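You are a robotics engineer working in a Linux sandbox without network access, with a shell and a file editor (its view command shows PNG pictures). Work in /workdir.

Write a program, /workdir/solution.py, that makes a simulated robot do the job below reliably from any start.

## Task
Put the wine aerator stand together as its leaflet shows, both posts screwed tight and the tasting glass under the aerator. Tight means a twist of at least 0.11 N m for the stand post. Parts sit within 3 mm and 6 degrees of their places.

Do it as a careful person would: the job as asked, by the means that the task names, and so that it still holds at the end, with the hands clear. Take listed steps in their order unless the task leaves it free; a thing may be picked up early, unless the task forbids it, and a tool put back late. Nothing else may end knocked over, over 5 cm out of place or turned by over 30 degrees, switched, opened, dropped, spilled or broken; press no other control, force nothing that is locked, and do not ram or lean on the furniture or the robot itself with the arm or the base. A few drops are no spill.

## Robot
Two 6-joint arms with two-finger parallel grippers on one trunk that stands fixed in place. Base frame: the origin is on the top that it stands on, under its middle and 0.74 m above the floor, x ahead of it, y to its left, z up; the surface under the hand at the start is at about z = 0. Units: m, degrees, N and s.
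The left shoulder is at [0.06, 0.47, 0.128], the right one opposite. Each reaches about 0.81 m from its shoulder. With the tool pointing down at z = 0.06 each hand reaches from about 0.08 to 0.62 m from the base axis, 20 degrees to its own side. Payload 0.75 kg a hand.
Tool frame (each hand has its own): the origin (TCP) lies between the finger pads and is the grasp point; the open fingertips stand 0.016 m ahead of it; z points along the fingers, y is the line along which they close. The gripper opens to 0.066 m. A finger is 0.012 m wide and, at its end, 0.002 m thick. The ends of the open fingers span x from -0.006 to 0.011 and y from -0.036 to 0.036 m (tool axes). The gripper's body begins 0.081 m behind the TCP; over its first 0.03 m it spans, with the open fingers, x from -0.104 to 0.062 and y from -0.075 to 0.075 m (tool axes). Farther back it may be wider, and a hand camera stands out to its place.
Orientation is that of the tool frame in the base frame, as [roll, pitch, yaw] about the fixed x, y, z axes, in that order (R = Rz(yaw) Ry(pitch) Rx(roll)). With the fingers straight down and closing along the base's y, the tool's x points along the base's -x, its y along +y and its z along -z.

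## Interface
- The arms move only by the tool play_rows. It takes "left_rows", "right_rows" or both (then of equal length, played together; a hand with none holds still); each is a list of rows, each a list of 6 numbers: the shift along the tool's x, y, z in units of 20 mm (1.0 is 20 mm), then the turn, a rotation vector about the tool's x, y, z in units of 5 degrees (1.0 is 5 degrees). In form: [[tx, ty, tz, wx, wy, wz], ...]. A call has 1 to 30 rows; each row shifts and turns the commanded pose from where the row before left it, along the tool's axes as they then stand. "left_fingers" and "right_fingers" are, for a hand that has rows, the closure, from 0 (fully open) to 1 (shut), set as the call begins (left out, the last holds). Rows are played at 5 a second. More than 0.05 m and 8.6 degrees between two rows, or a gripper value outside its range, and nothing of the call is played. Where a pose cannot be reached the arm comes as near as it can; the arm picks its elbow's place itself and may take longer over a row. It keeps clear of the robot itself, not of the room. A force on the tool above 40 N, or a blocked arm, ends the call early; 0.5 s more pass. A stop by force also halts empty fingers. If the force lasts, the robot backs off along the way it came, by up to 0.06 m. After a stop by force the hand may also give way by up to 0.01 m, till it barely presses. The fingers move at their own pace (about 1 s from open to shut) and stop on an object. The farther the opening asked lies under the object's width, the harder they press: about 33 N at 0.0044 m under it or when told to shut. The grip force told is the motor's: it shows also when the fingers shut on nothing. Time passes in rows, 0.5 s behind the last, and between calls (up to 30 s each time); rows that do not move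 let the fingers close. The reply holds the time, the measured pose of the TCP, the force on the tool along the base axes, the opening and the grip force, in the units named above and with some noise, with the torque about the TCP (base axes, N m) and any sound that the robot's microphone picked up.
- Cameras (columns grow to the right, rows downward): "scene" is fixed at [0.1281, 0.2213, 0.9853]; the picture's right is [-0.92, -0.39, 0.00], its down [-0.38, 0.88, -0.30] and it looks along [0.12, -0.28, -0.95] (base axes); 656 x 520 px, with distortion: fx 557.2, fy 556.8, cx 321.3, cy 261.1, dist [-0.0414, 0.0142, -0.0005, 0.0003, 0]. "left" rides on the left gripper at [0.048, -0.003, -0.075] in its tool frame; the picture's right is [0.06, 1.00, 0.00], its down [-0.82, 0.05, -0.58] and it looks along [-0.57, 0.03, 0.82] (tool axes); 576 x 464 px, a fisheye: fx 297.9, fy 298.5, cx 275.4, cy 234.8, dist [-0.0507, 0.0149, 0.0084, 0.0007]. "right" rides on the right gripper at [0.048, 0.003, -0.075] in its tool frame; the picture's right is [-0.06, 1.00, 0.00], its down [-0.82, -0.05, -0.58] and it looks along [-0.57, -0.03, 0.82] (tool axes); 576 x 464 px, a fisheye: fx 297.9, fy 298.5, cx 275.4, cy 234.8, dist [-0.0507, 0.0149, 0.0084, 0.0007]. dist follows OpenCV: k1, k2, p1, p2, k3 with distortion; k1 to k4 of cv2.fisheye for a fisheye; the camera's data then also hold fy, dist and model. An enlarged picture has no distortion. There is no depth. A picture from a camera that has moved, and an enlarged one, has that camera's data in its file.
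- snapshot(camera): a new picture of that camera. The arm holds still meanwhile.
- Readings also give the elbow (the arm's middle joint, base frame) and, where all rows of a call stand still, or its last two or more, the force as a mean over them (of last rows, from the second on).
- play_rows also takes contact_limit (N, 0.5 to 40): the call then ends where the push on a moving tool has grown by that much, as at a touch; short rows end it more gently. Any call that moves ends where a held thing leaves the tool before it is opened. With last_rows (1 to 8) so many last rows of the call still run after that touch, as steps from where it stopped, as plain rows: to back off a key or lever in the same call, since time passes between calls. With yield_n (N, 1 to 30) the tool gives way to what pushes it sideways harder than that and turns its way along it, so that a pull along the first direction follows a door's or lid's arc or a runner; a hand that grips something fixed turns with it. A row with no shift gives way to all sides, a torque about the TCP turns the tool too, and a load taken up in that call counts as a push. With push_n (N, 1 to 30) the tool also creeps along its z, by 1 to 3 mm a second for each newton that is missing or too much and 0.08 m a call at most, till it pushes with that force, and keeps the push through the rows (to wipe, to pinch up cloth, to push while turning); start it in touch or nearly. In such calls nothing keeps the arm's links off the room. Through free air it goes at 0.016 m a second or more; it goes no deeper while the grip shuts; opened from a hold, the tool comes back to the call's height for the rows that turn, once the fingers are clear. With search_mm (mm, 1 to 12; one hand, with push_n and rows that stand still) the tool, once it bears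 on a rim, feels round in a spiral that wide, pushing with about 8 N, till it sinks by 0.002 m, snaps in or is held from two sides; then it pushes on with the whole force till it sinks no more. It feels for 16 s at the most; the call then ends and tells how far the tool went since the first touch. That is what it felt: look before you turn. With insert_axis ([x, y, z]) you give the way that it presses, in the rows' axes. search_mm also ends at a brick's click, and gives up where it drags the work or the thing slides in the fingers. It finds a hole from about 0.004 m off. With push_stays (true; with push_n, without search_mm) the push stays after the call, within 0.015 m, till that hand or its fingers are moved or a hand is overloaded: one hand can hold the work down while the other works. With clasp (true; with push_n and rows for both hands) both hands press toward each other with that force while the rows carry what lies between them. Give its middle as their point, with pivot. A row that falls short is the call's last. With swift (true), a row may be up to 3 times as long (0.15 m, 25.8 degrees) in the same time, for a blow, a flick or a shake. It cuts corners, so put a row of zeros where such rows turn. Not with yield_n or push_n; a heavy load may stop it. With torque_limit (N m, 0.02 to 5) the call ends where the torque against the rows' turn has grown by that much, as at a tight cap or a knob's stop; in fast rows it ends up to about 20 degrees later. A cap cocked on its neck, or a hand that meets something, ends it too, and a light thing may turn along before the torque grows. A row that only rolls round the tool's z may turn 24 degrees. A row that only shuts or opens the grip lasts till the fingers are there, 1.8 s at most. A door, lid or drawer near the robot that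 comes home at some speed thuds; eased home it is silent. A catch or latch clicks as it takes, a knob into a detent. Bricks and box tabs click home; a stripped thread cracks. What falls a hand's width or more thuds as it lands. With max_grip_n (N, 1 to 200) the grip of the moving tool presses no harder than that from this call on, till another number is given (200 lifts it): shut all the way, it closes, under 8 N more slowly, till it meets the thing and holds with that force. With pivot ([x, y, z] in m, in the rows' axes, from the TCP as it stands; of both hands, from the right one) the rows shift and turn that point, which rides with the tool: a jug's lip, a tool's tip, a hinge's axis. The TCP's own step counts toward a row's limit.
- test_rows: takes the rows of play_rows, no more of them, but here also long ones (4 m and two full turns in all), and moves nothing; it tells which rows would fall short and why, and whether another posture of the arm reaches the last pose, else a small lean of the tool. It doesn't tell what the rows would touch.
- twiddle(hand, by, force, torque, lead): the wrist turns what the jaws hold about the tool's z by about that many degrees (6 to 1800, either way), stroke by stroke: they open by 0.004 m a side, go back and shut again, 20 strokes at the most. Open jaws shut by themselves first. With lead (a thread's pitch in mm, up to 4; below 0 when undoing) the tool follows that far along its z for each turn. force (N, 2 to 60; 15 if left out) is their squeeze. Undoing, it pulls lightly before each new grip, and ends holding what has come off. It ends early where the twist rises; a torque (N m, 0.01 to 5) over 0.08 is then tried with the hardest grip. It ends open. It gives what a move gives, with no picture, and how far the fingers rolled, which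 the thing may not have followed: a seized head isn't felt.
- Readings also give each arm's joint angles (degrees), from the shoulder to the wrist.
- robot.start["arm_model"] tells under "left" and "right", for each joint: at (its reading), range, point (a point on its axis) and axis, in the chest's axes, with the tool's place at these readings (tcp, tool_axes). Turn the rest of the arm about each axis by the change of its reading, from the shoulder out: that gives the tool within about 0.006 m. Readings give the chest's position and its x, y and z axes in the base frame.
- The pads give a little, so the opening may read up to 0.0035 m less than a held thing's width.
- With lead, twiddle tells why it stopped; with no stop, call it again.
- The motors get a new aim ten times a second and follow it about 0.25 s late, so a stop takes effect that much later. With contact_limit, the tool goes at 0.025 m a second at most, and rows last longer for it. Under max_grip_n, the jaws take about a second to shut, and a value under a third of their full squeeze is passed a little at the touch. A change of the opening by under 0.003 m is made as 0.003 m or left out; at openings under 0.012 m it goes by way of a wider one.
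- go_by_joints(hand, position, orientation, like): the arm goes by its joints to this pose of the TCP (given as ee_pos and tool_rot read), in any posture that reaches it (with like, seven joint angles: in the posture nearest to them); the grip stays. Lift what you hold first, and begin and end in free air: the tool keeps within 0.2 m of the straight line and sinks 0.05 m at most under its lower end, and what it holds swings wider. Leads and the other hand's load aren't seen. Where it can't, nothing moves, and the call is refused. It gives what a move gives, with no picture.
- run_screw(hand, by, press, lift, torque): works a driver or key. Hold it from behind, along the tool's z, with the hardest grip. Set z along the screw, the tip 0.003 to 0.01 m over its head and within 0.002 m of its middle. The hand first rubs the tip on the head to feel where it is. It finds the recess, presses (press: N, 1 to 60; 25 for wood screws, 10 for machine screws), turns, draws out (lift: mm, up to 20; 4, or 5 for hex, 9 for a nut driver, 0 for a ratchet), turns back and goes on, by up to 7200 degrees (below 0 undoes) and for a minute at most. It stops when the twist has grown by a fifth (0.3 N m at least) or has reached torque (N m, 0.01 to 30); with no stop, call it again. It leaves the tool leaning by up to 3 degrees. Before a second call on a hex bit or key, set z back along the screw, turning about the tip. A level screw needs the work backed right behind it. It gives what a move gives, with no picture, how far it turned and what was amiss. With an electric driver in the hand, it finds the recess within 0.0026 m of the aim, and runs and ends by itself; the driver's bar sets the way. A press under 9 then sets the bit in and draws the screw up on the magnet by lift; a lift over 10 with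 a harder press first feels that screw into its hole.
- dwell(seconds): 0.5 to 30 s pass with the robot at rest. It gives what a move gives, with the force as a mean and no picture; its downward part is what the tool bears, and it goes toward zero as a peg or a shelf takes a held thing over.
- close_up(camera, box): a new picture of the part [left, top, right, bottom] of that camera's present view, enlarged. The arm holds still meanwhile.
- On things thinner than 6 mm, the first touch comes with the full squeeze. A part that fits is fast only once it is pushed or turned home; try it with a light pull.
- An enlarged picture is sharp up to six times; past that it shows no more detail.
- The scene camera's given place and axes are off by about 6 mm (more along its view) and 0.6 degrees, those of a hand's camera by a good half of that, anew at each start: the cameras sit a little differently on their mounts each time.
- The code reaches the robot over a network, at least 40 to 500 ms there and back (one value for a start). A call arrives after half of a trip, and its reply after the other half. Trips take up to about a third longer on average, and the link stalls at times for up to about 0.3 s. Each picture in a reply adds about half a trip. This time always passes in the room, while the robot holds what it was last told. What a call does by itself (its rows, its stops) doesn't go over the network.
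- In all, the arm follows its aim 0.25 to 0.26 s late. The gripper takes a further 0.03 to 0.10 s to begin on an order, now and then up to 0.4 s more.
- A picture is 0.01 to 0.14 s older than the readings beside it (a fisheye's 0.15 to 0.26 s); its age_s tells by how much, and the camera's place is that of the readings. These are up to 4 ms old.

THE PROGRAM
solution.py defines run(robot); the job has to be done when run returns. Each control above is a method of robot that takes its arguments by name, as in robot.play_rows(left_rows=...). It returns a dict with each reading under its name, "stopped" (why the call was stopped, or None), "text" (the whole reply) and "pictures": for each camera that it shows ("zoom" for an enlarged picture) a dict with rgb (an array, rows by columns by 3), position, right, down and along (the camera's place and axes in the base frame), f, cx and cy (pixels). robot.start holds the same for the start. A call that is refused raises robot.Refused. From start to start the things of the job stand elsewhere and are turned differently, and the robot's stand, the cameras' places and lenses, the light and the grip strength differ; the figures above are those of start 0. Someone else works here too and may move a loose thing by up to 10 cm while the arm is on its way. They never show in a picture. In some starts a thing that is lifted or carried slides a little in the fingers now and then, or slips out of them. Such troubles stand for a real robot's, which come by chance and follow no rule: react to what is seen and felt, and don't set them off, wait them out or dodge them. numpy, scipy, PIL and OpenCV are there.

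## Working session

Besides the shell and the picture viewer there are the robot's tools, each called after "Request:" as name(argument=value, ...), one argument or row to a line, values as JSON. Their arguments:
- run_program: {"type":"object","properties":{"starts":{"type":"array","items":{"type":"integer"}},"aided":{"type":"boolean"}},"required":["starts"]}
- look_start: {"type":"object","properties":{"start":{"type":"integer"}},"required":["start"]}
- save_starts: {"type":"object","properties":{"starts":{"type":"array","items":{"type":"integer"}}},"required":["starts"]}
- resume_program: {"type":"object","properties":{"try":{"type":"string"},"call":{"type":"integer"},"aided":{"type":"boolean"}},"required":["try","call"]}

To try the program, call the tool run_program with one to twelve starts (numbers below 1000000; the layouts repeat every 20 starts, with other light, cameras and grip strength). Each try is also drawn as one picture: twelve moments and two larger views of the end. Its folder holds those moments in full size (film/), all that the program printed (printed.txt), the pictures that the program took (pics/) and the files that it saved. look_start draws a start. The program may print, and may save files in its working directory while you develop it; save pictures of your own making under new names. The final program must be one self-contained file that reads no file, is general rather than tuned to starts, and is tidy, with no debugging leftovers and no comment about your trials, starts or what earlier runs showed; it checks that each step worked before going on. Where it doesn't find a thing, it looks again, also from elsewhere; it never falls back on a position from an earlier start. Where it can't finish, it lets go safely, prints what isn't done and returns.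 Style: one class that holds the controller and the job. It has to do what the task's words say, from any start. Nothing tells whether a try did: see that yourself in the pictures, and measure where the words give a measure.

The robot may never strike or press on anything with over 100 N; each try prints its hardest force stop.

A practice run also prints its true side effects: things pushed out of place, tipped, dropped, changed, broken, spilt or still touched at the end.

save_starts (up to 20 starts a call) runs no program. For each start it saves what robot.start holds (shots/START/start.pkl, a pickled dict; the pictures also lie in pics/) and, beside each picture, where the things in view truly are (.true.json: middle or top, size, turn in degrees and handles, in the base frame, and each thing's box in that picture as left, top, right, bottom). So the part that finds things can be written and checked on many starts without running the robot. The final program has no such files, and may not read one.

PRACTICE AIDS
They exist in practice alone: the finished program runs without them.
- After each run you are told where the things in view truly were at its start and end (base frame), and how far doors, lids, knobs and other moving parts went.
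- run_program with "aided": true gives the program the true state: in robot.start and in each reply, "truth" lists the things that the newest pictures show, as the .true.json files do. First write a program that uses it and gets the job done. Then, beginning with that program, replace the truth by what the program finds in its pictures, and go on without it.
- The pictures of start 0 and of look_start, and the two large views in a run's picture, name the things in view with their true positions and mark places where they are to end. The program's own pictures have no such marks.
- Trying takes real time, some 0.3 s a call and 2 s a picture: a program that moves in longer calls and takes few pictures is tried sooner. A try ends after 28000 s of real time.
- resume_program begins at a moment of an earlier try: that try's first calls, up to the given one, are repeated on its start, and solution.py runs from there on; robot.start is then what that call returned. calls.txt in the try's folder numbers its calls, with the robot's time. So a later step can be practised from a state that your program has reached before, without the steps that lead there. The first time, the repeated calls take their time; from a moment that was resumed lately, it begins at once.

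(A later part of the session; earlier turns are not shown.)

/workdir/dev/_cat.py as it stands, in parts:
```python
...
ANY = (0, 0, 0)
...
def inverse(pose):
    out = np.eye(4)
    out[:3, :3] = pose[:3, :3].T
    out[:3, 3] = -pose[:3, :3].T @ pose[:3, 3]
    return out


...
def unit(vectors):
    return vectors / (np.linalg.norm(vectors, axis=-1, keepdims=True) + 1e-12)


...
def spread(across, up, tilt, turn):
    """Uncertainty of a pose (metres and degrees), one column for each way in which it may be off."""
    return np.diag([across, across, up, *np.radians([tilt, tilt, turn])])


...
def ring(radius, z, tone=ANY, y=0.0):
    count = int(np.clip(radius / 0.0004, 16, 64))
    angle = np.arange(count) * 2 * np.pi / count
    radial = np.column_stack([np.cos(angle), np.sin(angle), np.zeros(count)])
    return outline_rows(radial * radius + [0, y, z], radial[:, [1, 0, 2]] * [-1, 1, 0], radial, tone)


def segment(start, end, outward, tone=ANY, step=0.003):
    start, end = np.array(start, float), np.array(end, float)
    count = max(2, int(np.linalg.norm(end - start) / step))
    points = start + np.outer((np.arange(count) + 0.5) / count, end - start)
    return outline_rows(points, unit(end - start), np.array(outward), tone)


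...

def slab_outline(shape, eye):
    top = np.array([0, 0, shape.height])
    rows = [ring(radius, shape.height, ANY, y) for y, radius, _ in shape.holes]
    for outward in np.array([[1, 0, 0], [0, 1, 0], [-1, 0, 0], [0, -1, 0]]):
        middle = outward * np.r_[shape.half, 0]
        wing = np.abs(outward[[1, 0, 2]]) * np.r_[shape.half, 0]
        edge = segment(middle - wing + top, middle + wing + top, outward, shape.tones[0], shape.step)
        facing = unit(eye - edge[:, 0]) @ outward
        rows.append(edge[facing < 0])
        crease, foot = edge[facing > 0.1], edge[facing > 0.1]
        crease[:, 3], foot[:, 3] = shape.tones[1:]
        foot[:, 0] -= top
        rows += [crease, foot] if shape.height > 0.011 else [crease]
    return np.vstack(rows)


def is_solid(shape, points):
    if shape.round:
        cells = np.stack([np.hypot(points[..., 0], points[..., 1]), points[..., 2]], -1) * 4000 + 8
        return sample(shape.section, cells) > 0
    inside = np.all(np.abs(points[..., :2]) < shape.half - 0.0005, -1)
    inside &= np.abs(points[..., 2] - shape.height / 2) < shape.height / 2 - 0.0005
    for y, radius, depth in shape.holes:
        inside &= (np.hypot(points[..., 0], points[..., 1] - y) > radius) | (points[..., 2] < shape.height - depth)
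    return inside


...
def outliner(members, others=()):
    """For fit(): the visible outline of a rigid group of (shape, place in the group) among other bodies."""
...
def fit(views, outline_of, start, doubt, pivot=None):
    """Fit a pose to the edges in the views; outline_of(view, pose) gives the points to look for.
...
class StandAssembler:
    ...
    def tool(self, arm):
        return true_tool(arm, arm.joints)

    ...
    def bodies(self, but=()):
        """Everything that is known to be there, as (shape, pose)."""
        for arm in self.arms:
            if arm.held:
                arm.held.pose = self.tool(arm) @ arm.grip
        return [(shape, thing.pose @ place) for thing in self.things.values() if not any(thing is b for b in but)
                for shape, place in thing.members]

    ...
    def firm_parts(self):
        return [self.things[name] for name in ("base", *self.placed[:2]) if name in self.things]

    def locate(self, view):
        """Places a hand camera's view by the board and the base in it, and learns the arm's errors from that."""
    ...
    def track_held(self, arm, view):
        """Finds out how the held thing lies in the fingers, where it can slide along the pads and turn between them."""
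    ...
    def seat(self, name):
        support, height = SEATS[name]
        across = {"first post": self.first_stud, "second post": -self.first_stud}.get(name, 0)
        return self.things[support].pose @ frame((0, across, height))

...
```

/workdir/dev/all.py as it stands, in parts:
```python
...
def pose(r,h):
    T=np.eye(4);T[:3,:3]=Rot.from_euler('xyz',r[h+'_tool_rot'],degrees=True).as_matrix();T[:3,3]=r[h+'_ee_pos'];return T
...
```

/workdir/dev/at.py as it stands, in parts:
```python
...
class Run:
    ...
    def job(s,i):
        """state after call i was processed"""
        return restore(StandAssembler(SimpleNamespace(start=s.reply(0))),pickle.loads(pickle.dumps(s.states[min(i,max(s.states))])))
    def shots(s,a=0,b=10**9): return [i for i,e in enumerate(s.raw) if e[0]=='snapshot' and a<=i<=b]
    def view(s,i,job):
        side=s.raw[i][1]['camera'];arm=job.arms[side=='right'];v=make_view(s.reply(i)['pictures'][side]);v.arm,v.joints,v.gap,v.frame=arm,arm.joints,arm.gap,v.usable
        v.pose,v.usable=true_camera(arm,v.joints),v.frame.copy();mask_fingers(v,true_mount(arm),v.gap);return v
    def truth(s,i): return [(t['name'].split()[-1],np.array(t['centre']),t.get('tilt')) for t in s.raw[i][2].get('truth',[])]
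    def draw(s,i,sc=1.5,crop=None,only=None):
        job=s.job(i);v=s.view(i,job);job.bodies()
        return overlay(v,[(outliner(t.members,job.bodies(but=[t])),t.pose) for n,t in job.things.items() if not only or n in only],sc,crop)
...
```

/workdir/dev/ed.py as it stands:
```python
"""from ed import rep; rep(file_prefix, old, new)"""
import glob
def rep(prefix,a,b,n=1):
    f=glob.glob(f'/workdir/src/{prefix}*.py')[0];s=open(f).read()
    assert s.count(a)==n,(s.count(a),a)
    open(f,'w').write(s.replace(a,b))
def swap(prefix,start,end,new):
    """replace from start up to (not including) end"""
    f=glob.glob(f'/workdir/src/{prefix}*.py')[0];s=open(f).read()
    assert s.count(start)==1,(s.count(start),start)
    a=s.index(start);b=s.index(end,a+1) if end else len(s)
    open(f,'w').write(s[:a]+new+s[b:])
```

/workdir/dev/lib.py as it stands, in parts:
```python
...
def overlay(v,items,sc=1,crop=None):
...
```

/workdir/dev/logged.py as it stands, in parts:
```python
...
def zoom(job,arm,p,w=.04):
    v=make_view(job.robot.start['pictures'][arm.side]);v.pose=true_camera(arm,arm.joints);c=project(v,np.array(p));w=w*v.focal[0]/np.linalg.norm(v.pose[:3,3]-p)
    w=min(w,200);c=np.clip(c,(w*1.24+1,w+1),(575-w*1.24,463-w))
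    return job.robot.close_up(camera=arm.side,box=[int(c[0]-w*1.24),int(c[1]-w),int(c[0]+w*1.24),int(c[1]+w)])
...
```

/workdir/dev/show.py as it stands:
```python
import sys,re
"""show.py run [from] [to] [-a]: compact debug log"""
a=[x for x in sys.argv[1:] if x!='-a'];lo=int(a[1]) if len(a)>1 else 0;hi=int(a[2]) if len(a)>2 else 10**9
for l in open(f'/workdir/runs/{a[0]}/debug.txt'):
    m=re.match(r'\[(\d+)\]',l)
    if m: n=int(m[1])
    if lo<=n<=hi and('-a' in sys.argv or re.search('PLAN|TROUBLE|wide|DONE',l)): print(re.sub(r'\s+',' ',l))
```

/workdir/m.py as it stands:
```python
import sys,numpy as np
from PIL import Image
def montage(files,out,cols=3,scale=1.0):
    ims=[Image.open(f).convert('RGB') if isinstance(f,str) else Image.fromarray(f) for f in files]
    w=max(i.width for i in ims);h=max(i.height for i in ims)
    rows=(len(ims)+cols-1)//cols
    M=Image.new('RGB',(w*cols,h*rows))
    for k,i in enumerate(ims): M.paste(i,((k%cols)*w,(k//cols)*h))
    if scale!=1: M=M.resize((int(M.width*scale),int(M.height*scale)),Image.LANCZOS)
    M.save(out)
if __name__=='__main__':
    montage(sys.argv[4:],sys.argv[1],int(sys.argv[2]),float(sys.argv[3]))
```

View /workdir/v/a.png

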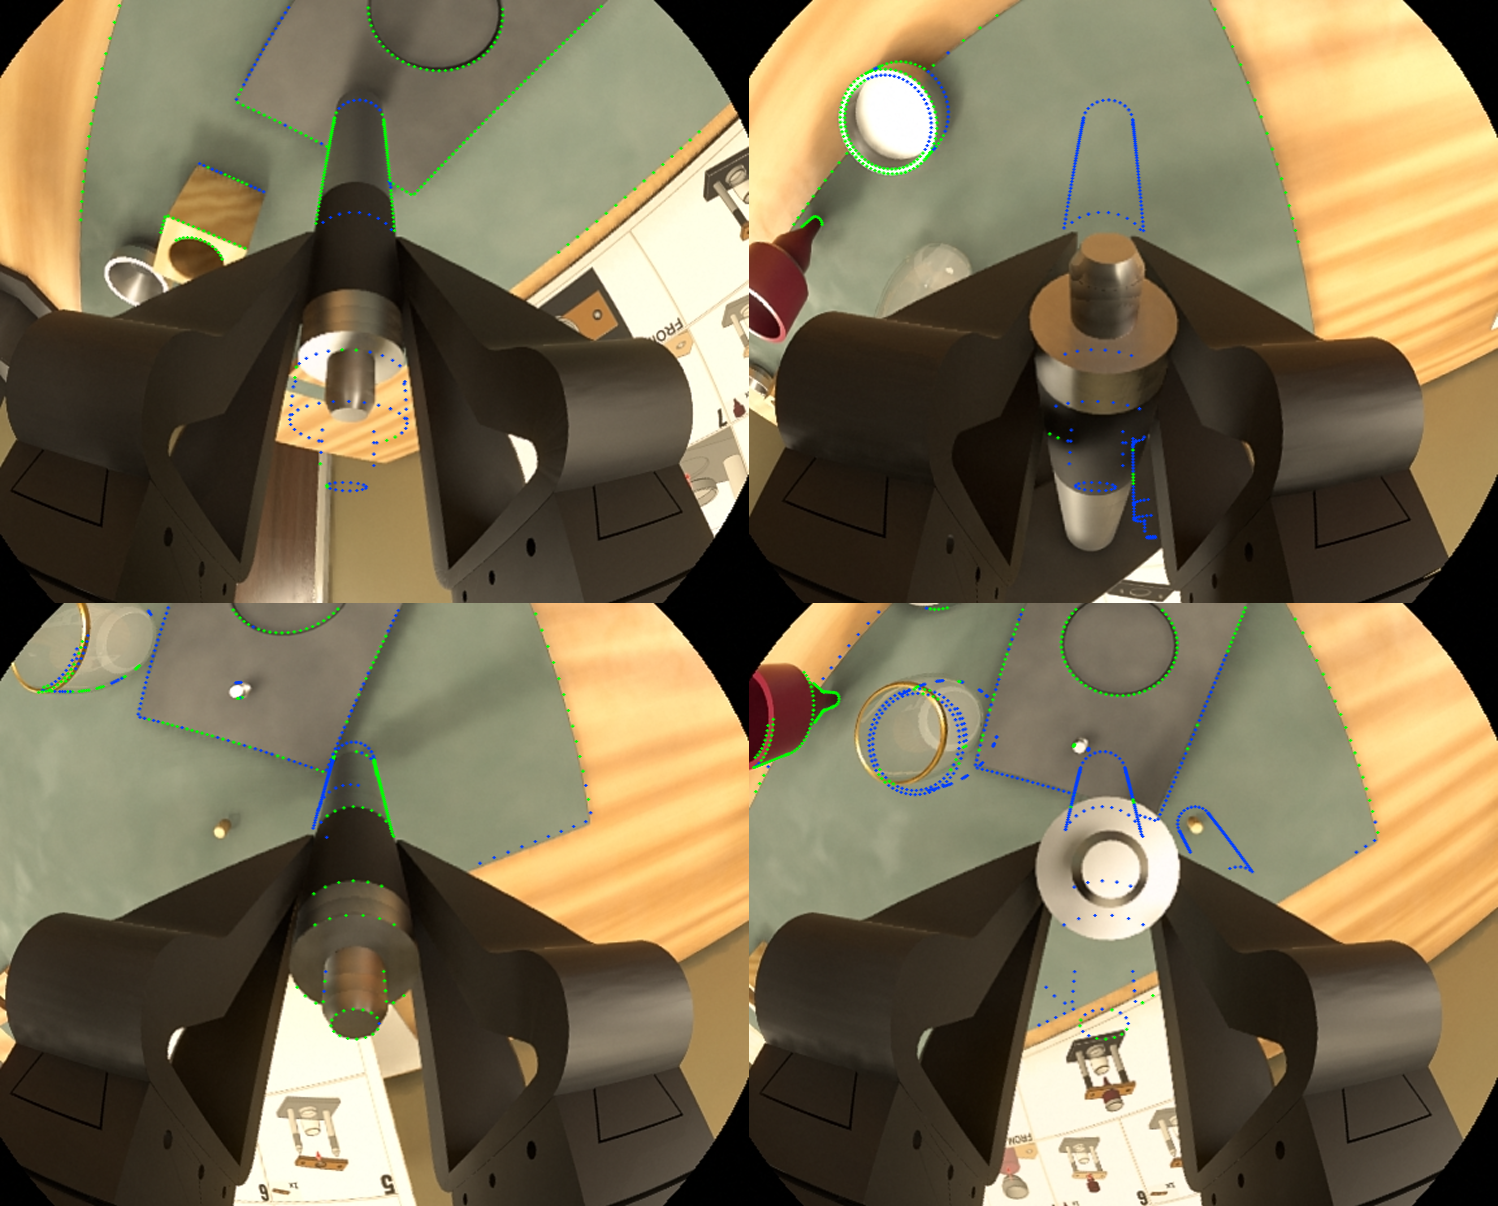

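```bash
cd /workdir/dev && python3 show.py 021_start12 150 330 -a | grep -v "line" | head -80
```

```text
[152] stand 0.36 239 [ 0.09 -0.02 0. -0. -0. -0. ] 
[152] track post 0.55 222 [-0.65 0.87 1.06 -0.02 -0.14 0. ] 
[165] stroke 0.0961 [-0.02 -0.01 0. 0.03 -0.01 0.03 0.04 0.03 0.18 0.12 0.26] 
[171] stand 0.35 243 [0.03 0.08 0. 0. 0. 0. ] 
[171] track post 0.48 226 [-0.93 0.71 0.31 -0.19 -0.07 -0. ] 
[171] SEAT first post [-0.94 0.7 0.31] 0.2 0.0001 
[171] SEAT second post [ 90.96 106.91 -15.73] 0.0 0.33 
[171] PLAN second post L 10.0 1.52 True 
[178] track post 0.56 225 [-0.06 0.44 -0.1 0. 0. 0. ] 
[182] at grasp [-0.34 -0.87 -0.62 -0.03 0.03 -0.36] 
[183] gap 0.0211 
[186] held 1 0.61 153 [-4.52 0.7 0.34 -0.36 -2.51 0.05] 
[190] stand 0.28 107 [0.88 2.01 0. 0. 0. 0.01] 
[190] held 1 0.66 152 [ 0.03 -0.01 -0.05 -0.01 -0.01 0. ] 
[193] stand 0.31 97 [-0.12 0.47 0. -0. -0. -0.09] 
[193] held 1 0.66 152 [-0.01 -0.01 -0.03 0. -0.02 -0. ] 
[206] lower 11.8 [ 0.23 -0.52 12.76] 
[207] lower 8.8 [ 1.6 -2.34 12.38] 
[210] stand 0.31 102 [0.13 0.32 0. 0. 0. 0.03] 
[210] held 1 0.64 156 [-0.05 -0.39 -0. 0.25 -0.02 -0.03] 
[227] lower 12.5 [ 0.21 0.27 12.57] 
[228] lower 9.9 [ 0.5 -0.17 12.58] 
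[229] lower 7.3 [ 2.3 -2.62 12.33] 
[232] stand 0.31 101 [0.07 0.23 0. 0. 0. 0.08] 
[232] held 1 0.66 158 [ 1.95 -0.26 0.73 0.16 1.06 -0.02] 
[245] lower 13.3 [-0.32 -0.42 13.78] 
[246] lower 10.6 [ 0.57 -1.29 12.5 ] 
[247] lower 7.8 [ 1.6 -2.47 12.64] 
[250] stand 0.33 103 [-0.07 -0.01 0. -0. -0. -0.09] 
[250] held 1 0.67 161 [ 0.91 -0.22 -0.13 0.13 0.6 -0.02] 
[259] lower 12.5 [ 0.08 -0.21 12.7 ] 
[260] lower 9.9 [ 1.25 -1.63 12.63] 
[261] lower 7.3 [ 2.53 -3.06 12.46] 
[264] stand 0.32 103 [0. 0.32 0. 0. 0. 0.01] 
[264] held 1 0.67 160 [-0.19 -0.17 -0.12 0.1 -0.09 -0.02] 
[277] lower 14.2 [-0.03 -0.84 14.57] 
[278] lower 11.3 [ 0.16 -1.3 14.18] 
[279] lower 8.5 [ 0.05 -1.26 12.58] 
[280] lower 5.6 [ 2.79 -5.12 12.47] 
[283] stand 0.32 103 [-0.04 -0.3 0. 0. 0. 0.05] 
[283] held 1 0.65 159 [ 1.13 -0.09 -0.4 0.06 0.72 -0.01] 
[292] lower 11.7 [ 0.33 2.41 12.49] 
[293] lower 8.8 [ 0.62 1.96 12.49] 
[296] stand 0.49 173 [-0.45 -3.21 0. -0. -0. -0.15] 
[296] held 1 0.65 159 [-0.76 0.14 0.08 -0.08 -0.47 0.01] 
[301] lower 10.1 [-0.61 -0.02 7.8 ] 
[302] lower 7.5 [-0.82 -0.03 6.6 ] 
[303] lower 4.9 [-1.11 0.42 5.39] 
[304] lower 2.2 [-0.87 0.27 4.39] 
[305] lower -0.4 [-0.57 -0.14 4.4 ] 
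[307] stand 0.39 120 [-0.29 -0.05 0. -0. -0. -0.09] 
[307] held 1 0.66 159 [-0.34 -0.11 0.06 0.07 -0.22 -0.01] 
[307] SEAT second post [-0.21 -0.28 4.27] 0.3 -9.93 
[312] stand 0.47 232 [0.15 0.05 0. 0. 0. 0.33] 
[312] track post 0.72 225 [ 0.03 -0.35 0.01 -0.08 -0.1 0. ] 
[312] SEAT second post [ 0.13 -0.68 4.29] 0.42 -10.26 
[316] stand 0.43 209 [-0.11 0.05 0. 0. 0. 0.19] 
[316] track post 0.68 226 [ 0.28 -0.21 3.46 -0.07 -0.15 0. ] 
[325] stand 0.42 149 [-0.04 -0.09 0. -0. -0. -0.22] 
[325] track post 0.69 222 [-0.02 -0.18 4.07 -0. -0.18 -0. ] 
```

```bash
cd /workdir/dev && python3 - <<'E'
from at import *
R=Run('021_start12')
ims=[]
for n in (189,192,263,295):
    i=R.shots(0,n)[-1];job=R.job(i);v=R.view(i,job);job.bodies()
    im=R.draw(i,2.5)
    ims.append(im[0:750,330:1080]);print(i,[(k,c*1e3,t) for k,c,t in R.truth(i) if k in('post','base')],job.things['base'].pose[:3,3]*1e3, v.pose[:3,3]*1e3)
montage(ims,'/workdir/v/a.png',2,1)
E
```

```text
189 [('post', array([323.,  11., 126.]), 0), ('post', array([ 325., -112.,  100.]), 0), ('base', array([325., -50.,  24.]), 0)] [322.67 -48.72  11.04] [287.03  53.96 224.63]
192 [('post', array([323.,  12., 120.]), 1), ('post', array([ 325., -112.,  100.]), 0), ('base', array([325., -50.,  24.]), 0)] [322.54 -48.25  11.04] [287.19  55.2  218.85]
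263 [('post', array([325.,  16., 123.]), 1), ('post', array([ 325., -112.,  100.]), 0), ('base', array([325., -50.,  24.]), 0)] [322.68 -47.4   11.04] [286.93  60.64 220.79]
295 [('post', array([325.,  18., 124.]), 1), ('post', array([ 325., -112.,  100.]), 0), ('base', array([325., -50.,  24.]), 0)] [322.19 -50.91  11.04] [286.8   62.17 221.53]
```

View /workdir/v/a.png

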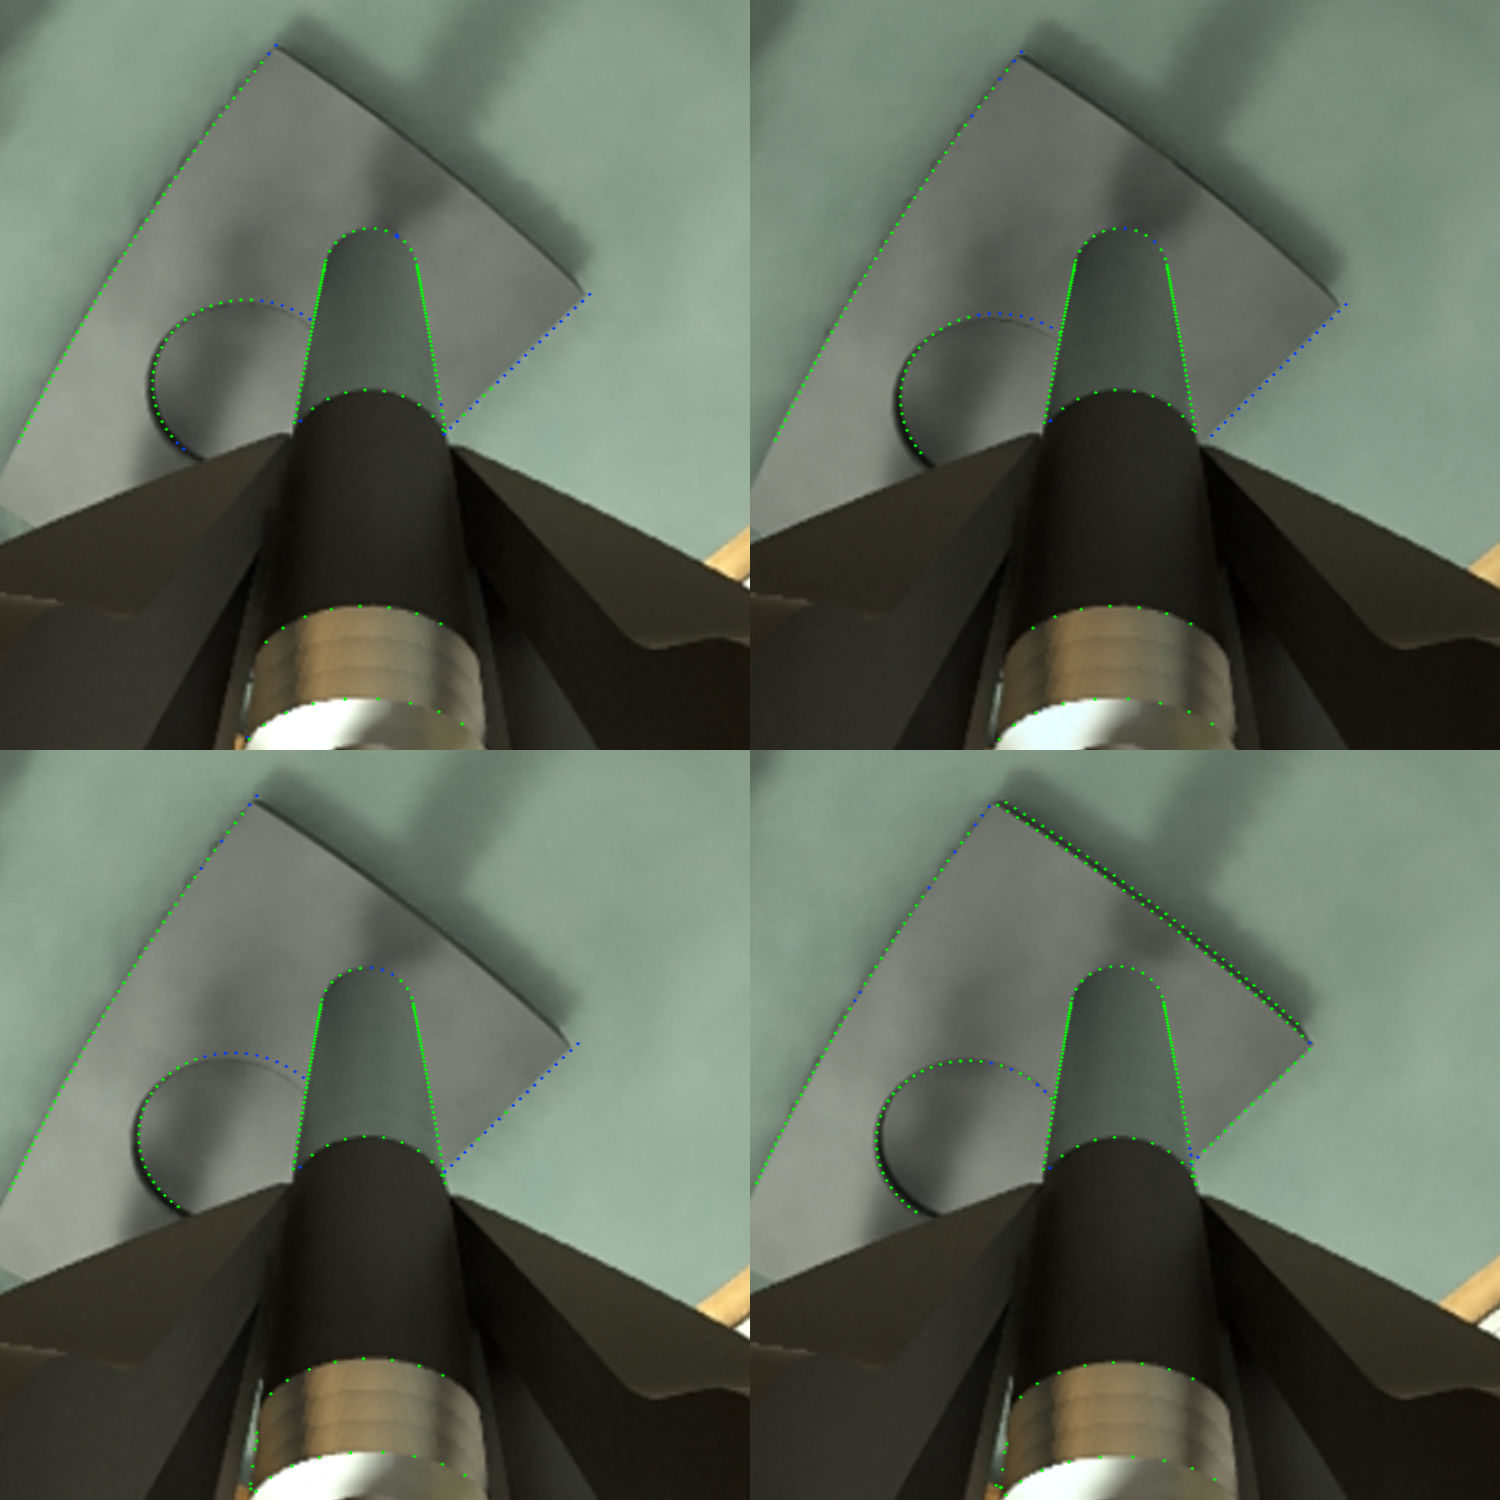

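```bash
cd /workdir/dev && cat > t17.py <<'E'
"""re-run locate+track_stand on logged looks; base/post relation against truth"""
from at import *
def redo(R,i):
    job=R.job(i-1);v=R.view(i,job);arm=v.arm;job.say=lambda *a:None
    return job,job.locate(v),arm
if __name__=='__main__':
  E=[]
  for run in sys.argv[1:]:
    R=Run(run);out=[]
    for i in R.shots(40,700):
        st=R.states.get(i)
        if not st or 'base' not in st['things']: continue
        h=[a['held'] for a in st['arms'] if a['held']]
        if not h or 'post' not in h[0] or not any(a['held'] for a in R.states[i-1]['arms']): continue
        job,v,arm=redo(R,i)
        if np.linalg.norm(job.tool(arm)[:2,3]-job.seat(h[0])[:2,3])>.05: continue
        job.track_held(arm,v)
        base=job.things['base'];firm=job.firm_parts()
        mem=[(sh,inverse(base.pose)@t.pose@pl) for t in firm for sh,pl in t.members]
        f=fit([v],outliner(mem,job.bodies(but=firm)),base.pose,spread(.0015,0,0,.9))
        tr=R.truth(i);tb=[c for k,c,t in tr if k=='base'][0];m=middle(arm.held);tp=min((c for k,c,t in tr if k=='post'),key=lambda c:np.linalg.norm(c-m))
        e=((f.pose[:3,3]-m)-(tb-tp))[:2]*1e3;E.append(e)
        out.append(f'{i}:{f.score:.2f}/{f.count} {e[0]:.1f},{e[1]:.1f}')
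    print(run,*out,sep=' | ')
  print(np.mean(E,0),np.sqrt(np.mean(np.square(E),0)))
E
python3 t17.py 021_start{0,1,8,9,11,12,16}
python3 - <<'E'
from ed import *
swap('20','def slab_outline','def is_solid','''def slab_outline(shape, eye):
    top, rows = np.array([0, 0, shape.height]), []
    for y, radius, depth in shape.holes:
        rim, floor = ring(radius, shape.height, ANY, y), ring(radius, shape.height - depth, shape.tones[1], y)
        wall = np.sum(unit(rim[:, 0] - eye) * rim[:, 2], 1) > 0.1
        rim[wall, 3] = -floor[wall, 3]
        rows += [rim, floor[wall]] if depth < 0.01 else [rim]
    for outward in np.array([[1, 0, 0], [0, 1, 0], [-1, 0, 0], [0, -1, 0]]):
        middle = outward * np.r_[shape.half, 0]
        wing = np.abs(outward[[1, 0, 2]]) * np.r_[shape.half, 0]
        edge = segment(middle - wing + top, middle + wing + top, outward, shape.tones[0], shape.step)
        side = unit(eye - edge[:, 0]) @ outward > 0.025
        crease, foot = edge[side], edge[side]
        crease[:, 3], foot[:, 3] = shape.tones[1:]
        foot[:, 0] -= top
        rows += [edge[~side], crease, foot] if shape.height > 0.011 else [edge[~side], crease]
    return np.vstack(rows)


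''')
E
python3 t17.py 021_start{0,1,8,9,11,12,16}
```

```text
021_start0 | 56:0.34/106 -0.4,-0.1 | 59:0.36/101 -0.4,-0.0 | 82:0.34/109 -0.6,0.1 | 204:0.30/78 -0.5,0.7 | 207:0.30/77 -0.7,0.4 | 216:0.29/72 -0.9,0.9 | 219:0.30/74 -0.5,0.7 | 240:0.29/70 -0.4,0.7 | 250:0.30/76 -0.4,0.9 | 263:0.28/71 -0.4,0.2 | 286:0.29/70 -1.0,0.2
021_start1 | 54:0.38/108 0.5,0.1 | 57:0.40/106 0.2,-0.1 | 78:0.40/111 0.3,0.3 | 88:0.39/114 0.3,-0.0 | 199:0.35/81 -0.8,-0.3 | 202:0.37/89 -1.5,-0.8 | 218:0.38/73 -1.4,0.1
021_start8 | 56:0.34/119 -1.6,0.4 | 59:0.35/115 -1.0,-0.4 | 74:0.34/119 -1.0,-1.1 | 189:0.28/83 1.6,0.3 | 192:0.29/82 1.6,0.4 | 212:0.30/73 1.4,0.2
021_start9 | 64:0.30/114 -0.6,0.7 | 67:0.31/112 -0.9,0.9 | 80:0.32/116 -0.5,0.1 | 96:0.31/116 -1.2,0.5 | 208:0.27/83 -0.0,0.1 | 211:0.26/82 -0.4,0.3 | 228:0.26/77 -0.1,0.2 | 239:0.26/76 0.2,0.6
021_start11 | 56:0.35/114 -0.1,-0.0 | 59:0.36/115 0.3,-0.0 | 82:0.35/117 -0.3,0.1 | 206:0.35/82 0.1,-0.4 | 209:0.34/73 0.3,-0.1 | 224:0.34/73 -0.4,0.1
021_start12 | 55:0.24/74 1.3,0.6 | 58:0.34/83 1.1,0.5 | 71:0.34/87 0.6,-0.4 | 189:0.28/107 -0.9,1.9 | 192:0.31/97 -0.3,2.2 | 209:0.31/102 -0.3,3.1 | 231:0.31/101 -0.5,3.0 | 249:0.33/103 -0.4,2.9 | 263:0.32/103 0.1,2.8 | 282:0.32/103 -0.3,3.0 | 295:0.49/173 -1.2,-0.3 | 306:0.39/120 -0.2,-0.5
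021_start16 | 53:0.34/104 0.5,0.3 | 56:0.38/99 0.3,0.7 | 79:0.37/105 0.3,0.5 | 194:0.36/72 -0.5,-0.0 | 197:0.33/72 -0.4,0.6 | 207:0.33/70 -1.2,0.2 | 226:0.32/68 -0.7,0.5
[-0.25  0.5 ] [0.76 1.05]
021_start0 | 56:0.31/123 -0.5,0.1 | 59:0.33/120 -0.5,0.2 | 82:0.34/130 -0.9,0.3 | 204:0.23/118 -0.3,0.2 | 207:0.24/117 -0.6,0.1 | 216:0.23/112 -0.5,1.3 | 219:0.23/114 -0.3,0.8 | 240:0.23/111 -0.3,0.7 | 250:0.23/116 -0.4,0.7 | 263:0.21/111 -0.2,0.4 | 286:0.31/145 -1.1,-0.5
021_start1 | 54:0.36/126 0.3,0.4 | 57:0.37/126 -0.1,0.1 | 78:0.38/134 -0.0,0.5 | 88:0.39/137 -0.1,0.1 | 199:0.29/122 0.5,-0.9 | 202:0.31/132 -1.5,-1.0 | 218:0.35/149 -1.4,-0.4
021_start8 | 56:0.32/142 -1.9,0.5 | 59:0.32/138 -1.3,-0.3 | 74:0.32/144 -1.3,-0.9 | 189:0.28/160 2.9,-0.5 | 192:0.29/160 1.7,-0.3 | 212:0.33/149 1.4,-0.4
021_start9 | 64:0.27/135 -0.8,0.8 | 67:0.28/133 -1.1,0.9 | 80:0.29/140 -0.7,0.2 | 96:0.30/140 -1.4,0.6 | 208:0.22/161 -0.0,-0.8 | 211:0.22/158 -0.4,-0.7 | 228:0.24/152 -0.1,-0.6 | 239:0.24/148 0.1,-0.3
021_start11 | 56:0.34/134 -0.3,0.1 | 59:0.36/137 0.0,0.1 | 82:0.37/139 -0.7,0.2 | 206:0.26/126 0.2,0.0 | 209:0.33/147 0.3,-0.6 | 224:0.38/147 -0.4,-0.3
021_start12 | 55:0.24/74 1.3,0.6 | 58:0.35/93 1.0,0.7 | 71:0.35/99 0.4,-0.3 | 189:0.43/188 -1.1,-0.3 | 192:0.44/179 -0.4,-0.5 | 209:0.46/185 -0.5,0.1 | 231:0.46/183 -0.5,-0.3 | 249:0.47/186 -0.4,-0.5 | 263:0.46/186 0.1,-0.7 | 282:0.47/187 -0.3,-0.5 | 295:0.48/186 -0.8,-0.3 | 306:0.46/174 0.3,-0.3
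021_start16 | 53:0.31/125 0.4,0.5 | 56:0.35/119 0.2,0.9 | 79:0.35/127 0.2,0.7 | 194:0.35/146 -0.5,-0.7 | 197:0.34/145 -0.5,-0.1 | 207:0.38/142 -1.3,-0.3 | 226:0.43/140 -0.7,-0.0
[-0.26 -0.01] [0.86 0.54]
```

```bash
cd /workdir/dev && python3 - <<'E'
from t17 import *
ims=[]
for run,i in (('021_start0',207),('021_start8',189),('021_start9',211),('021_start1',199)):
    R=Run(run);job,v,arm=redo(R,i);job.track_held(arm,v)
    base=job.things['base'];firm=job.firm_parts()
    mem=[(sh,inverse(base.pose)@t.pose@pl) for t in firm for sh,pl in t.members];of=outliner(mem,job.bodies(but=firm))
    f=fit([v],of,base.pose,spread(.0015,0,0,.9))
    im=overlay(v,[(of,f.pose)],2.5);ims.append(im[0:750,330:1130])
montage(ims,'/workdir/v/a.png',2,1)
E
```

```text
(no output)
```

View /workdir/v/a.png

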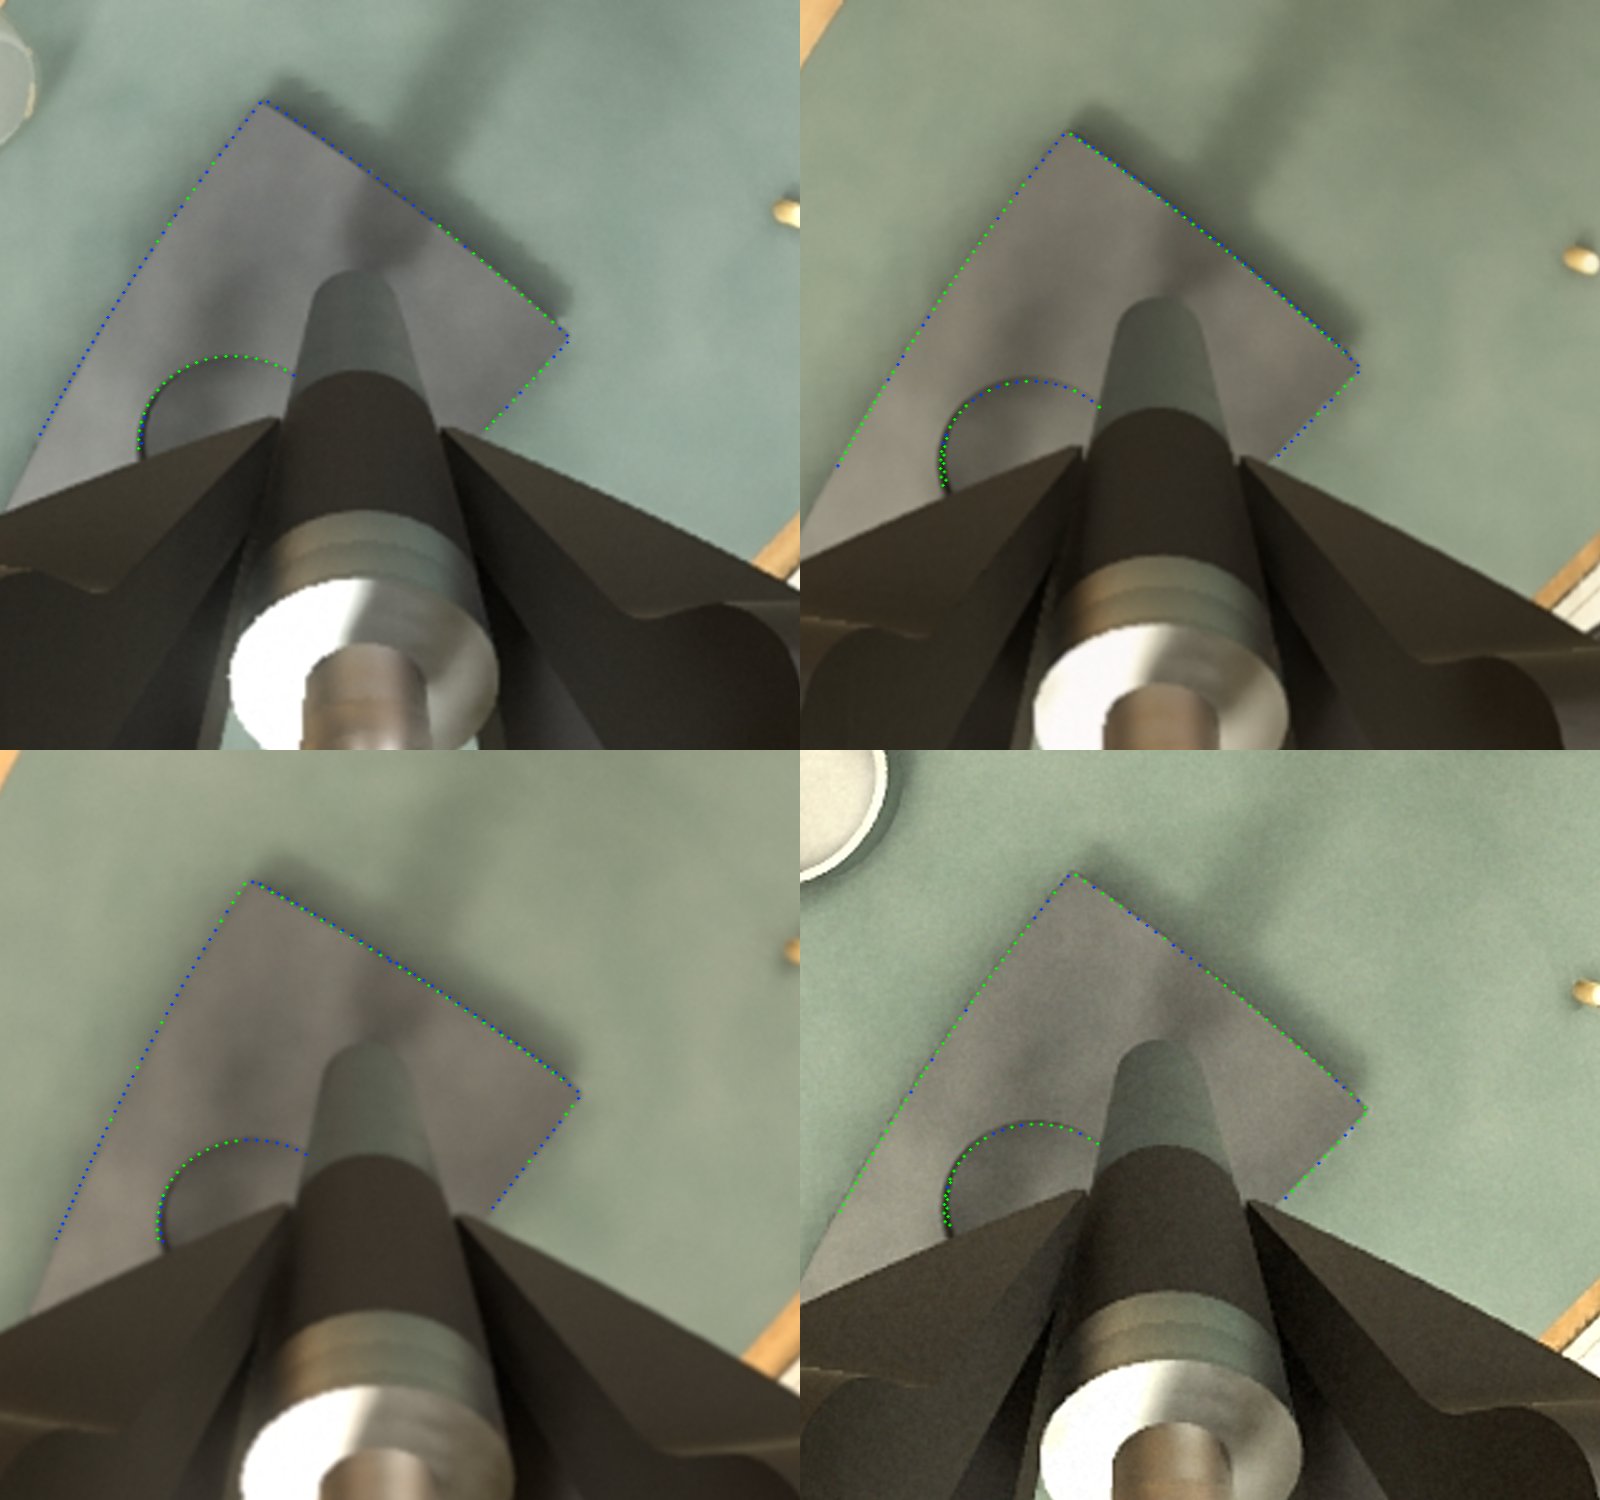

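```bash
cd /workdir/dev && python3 show.py 021_start0 195 295 -a | grep -v "line" | head -60; python3 show.py 021_start16 395 410 -a | head; python3 show.py 021_start16 | head -30
```

```text
[197] at grasp [-0.06 0.65 -1.11 0.34 0.36 0.41] 
[198] gap 0.0208 
[201] held 1 0.56 144 [-1.88 -0.65 0.07 0.45 -0.99 0.01] 
[205] stand 0.3 78 [-0.34 0.38 0. -0. -0. -0.5 ] 
[205] held 1 0.64 144 [ 0.16 0.03 -0.14 -0.05 0.02 -0. ] 
[208] stand 0.3 77 [-0.14 0.06 0. -0. -0. -0.27] 
[208] held 1 0.64 144 [-0.04 0.01 -0.02 -0. -0.03 -0. ] 
[213] lower 11.0 [ 0.42 0.3 13.26] 
[214] lower 8.2 [-0.55 -0.47 10.13] 
[215] lower 5.4 [ 0.4 -0.93 9.83] 
[217] stand 0.29 72 [-0.01 -0.04 0. -0. -0. -0.07] 
[217] held 1 0.63 144 [-0.14 -0.01 -0.04 0.01 -0.08 0. ] 
[217] SEAT second post [ 0.43 -1.04 9.76] 0.68 -14.94 
[220] stand 0.3 74 [-0.01 0.01 0. -0. -0. -0.05] 
[220] held 1 0.63 144 [-0.61 -0.08 -0. 0.05 -0.36 0. ] 
[237] lower 11.4 [ 1.79 0.78 13.69] 
[238] lower 8.5 [ 2.2 -0.57 13.44] 
[241] stand 0.29 70 [0.11 0.25 0. 0. 0. 0.07] 
[241] held 1 0.63 144 [-0.07 0.29 0.01 -0.18 -0.05 -0.01] 
[246] lower 12.6 [ 0.8 -1.3 13.78] 
[247] lower 10.0 [ 1.49 -2.01 13.46] 
[248] lower 7.4 [ 2.18 -3.12 13.05] 
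[251] stand 0.3 76 [-0.06 -0.2 0. -0. -0. -0.1 ] 
[251] held 1 0.63 144 [ 0.91 0.06 0.02 -0.03 0.56 -0. ] 
[260] lower 10.5 [ 1.44 -1.31 12.98] 
[261] lower 7.8 [ 2.32 -3.4 12.95] 
[264] stand 0.28 72 [-0.05 0.24 0. 0. 0. 0.08] 
[264] held 1 0.63 144 [ 1.68 0.42 -0.09 -0.26 1.01 -0. ] 
[281] lower 10.6 [-0.41 -0. 9.59] 
[282] lower 7.9 [-0.42 -0. 9.29] 
[283] lower 5.1 [-0.02 -0.16 7.98] 
[284] lower 2.4 [-0.33 0.31 4.89] 
[285] lower -0.3 [-0.23 0.05 4.89] 
[287] stand 0.3 69 [-0. 0.51 0. 0. 0. 0.07] 
[287] held 1 0.61 145 [-0.21 -0.35 0.03 0.22 -0.11 0. ] 
[287] SEAT second post [-0.18 -0.91 4.9 ] 0.27 -15.15 
[292] stand 0.3 162 [0.09 0.14 0. 0. 0. 0.11] 
[292] track post 0.66 225 [-0.1 0.38 0.23 -0.04 -0.06 0. ] 
[292] SEAT second post [-0.25 -0.67 5.13] 0.27 -15.26 
[399] track glass 0.42 146 [-4.54 1.46 3.41 4.85 3.49 2.17] 
[405] TROUBLE the right arm was stopped: stopped in row 2 (right hand): the force on the tool passed its limit at 40 N (the readings are from after the stop); the commanded pose is now the measured one 
[409] SEAT glass [ -17.66 -282.66 7.16] 80.47 -31.39 
[409] PLAN glass R 20.0 3.52 (array([ 0.27, -0.32, 0.01]), np.float64(0.0)) 
[39] PLAN first post L 20.0 1.57 True 
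[178] PLAN second post L 0.0 1.5 True 
[314] PLAN dish L 0.0 2.17 True 
[359] PLAN glass R 100.0 5.63 (array([ 0.25, -0.29, 0.03]), np.float64(78.0)) 
[394] PLAN glass R 0.0 2.65 True 
[405] TROUBLE the right arm was stopped: stopped in row 2 (right hand): the force on the tool passed its limit at 40 N (the readings are from after the stop); the commanded pose is now the measured one 
[409] PLAN glass R 20.0 3.52 (array([ 0.27, -0.32, 0.01]), np.float64(0.0)) 
[435] PLAN glass R 0.0 1.71 True 
[469] PLAN bridge R 10.0 1.55 True 
[519] PLAN aerator L 20.0 1.63 True 
[559] stand wide 0.73 41 [-11.58 -0.58 0. 0. 0. -0.59] 
[575] stand wide 0.3 73 [ 7.18 -0.76 0. -0. -0. 3.44] 
[605] stand wide 0.11 54 [-15.88 1.64 0. 0. 0. -17.22] 
[605] TROUBLE the base is not where it was 
[635] PLAN aerator L 20.0 1.63 True 
[685] PLAN aerator R 20.0 1.74 True 
[723] stand wide 0.66 39 [-3.45 0.74 0. 0. 0. -1.21] 
[758] PLAN strainer R 10.0 2.31 True 
```

```bash
cd /workdir && ls runs | tr '\n' ' ' | head -c 1500; echo; ls runs/00[1-3]*/ runs/00[1-3]*/pics | head -60; ls v | head -50
```

```text
002_start1 003_start6 004_start3 005_start13 005_start3 005_start7 006_start9 007_start9 008_start0 008_start1 008_start11 008_start16 008_start17 008_start8 009_start3 010_start3 011_start3 012_start0 012_start16 012_start6 012_start9 013_start3 014_start1 014_start11 014_start15 014_start17 014_start2 014_start8 015_start3 016_start3 017_start4 018_start3 019_start3 019_start4 019_start5 019_start6 020_start3 021_start0 021_start1 021_start11 021_start12 021_start16 021_start5 021_start8 021_start9 
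runs/002_start1/:
pics

runs/002_start1/pics:
000_left.json
000_left.png
000_right.json
000_right.png
000_scene.json
000_scene.png

runs/003_start6/:
calls.txt
film
film.png
pics
printed.txt
solution.py

runs/003_start6/pics:
000_left.json
000_left.png
000_right.json
000_right.png
000_scene.json
000_scene.png
001_zoom.json
001_zoom.png
002_zoom.json
002_zoom.png
003_zoom.json
003_zoom.png
004_zoom.json
004_zoom.png
005_zoom.json
005_zoom.png
006_zoom.json
006_zoom.png
007_zoom.json
007_zoom.png
008_zoom.json
008_zoom.png
009_zoom.json
009_zoom.png
010_zoom.json
010_zoom.png
a.png
b.png
loc13.png
loc3.png
loc7.png
scene0.png
scene12.png
scene18.png
scene6.png
```

```bash
cd /workdir && python3 - <<'E'
import cv2,glob
from m import montage
fs=sorted(glob.glob('runs/003_start6/pics/*zoom.png')+glob.glob('runs/004_start3/pics/*zoom.png'))
print(len(fs))
ims=[cv2.resize(cv2.imread(f)[...,::-1],(400,320)) for f in fs[:20]]
montage(ims,'v/a.png',5,1)
E
```

```text
11
```

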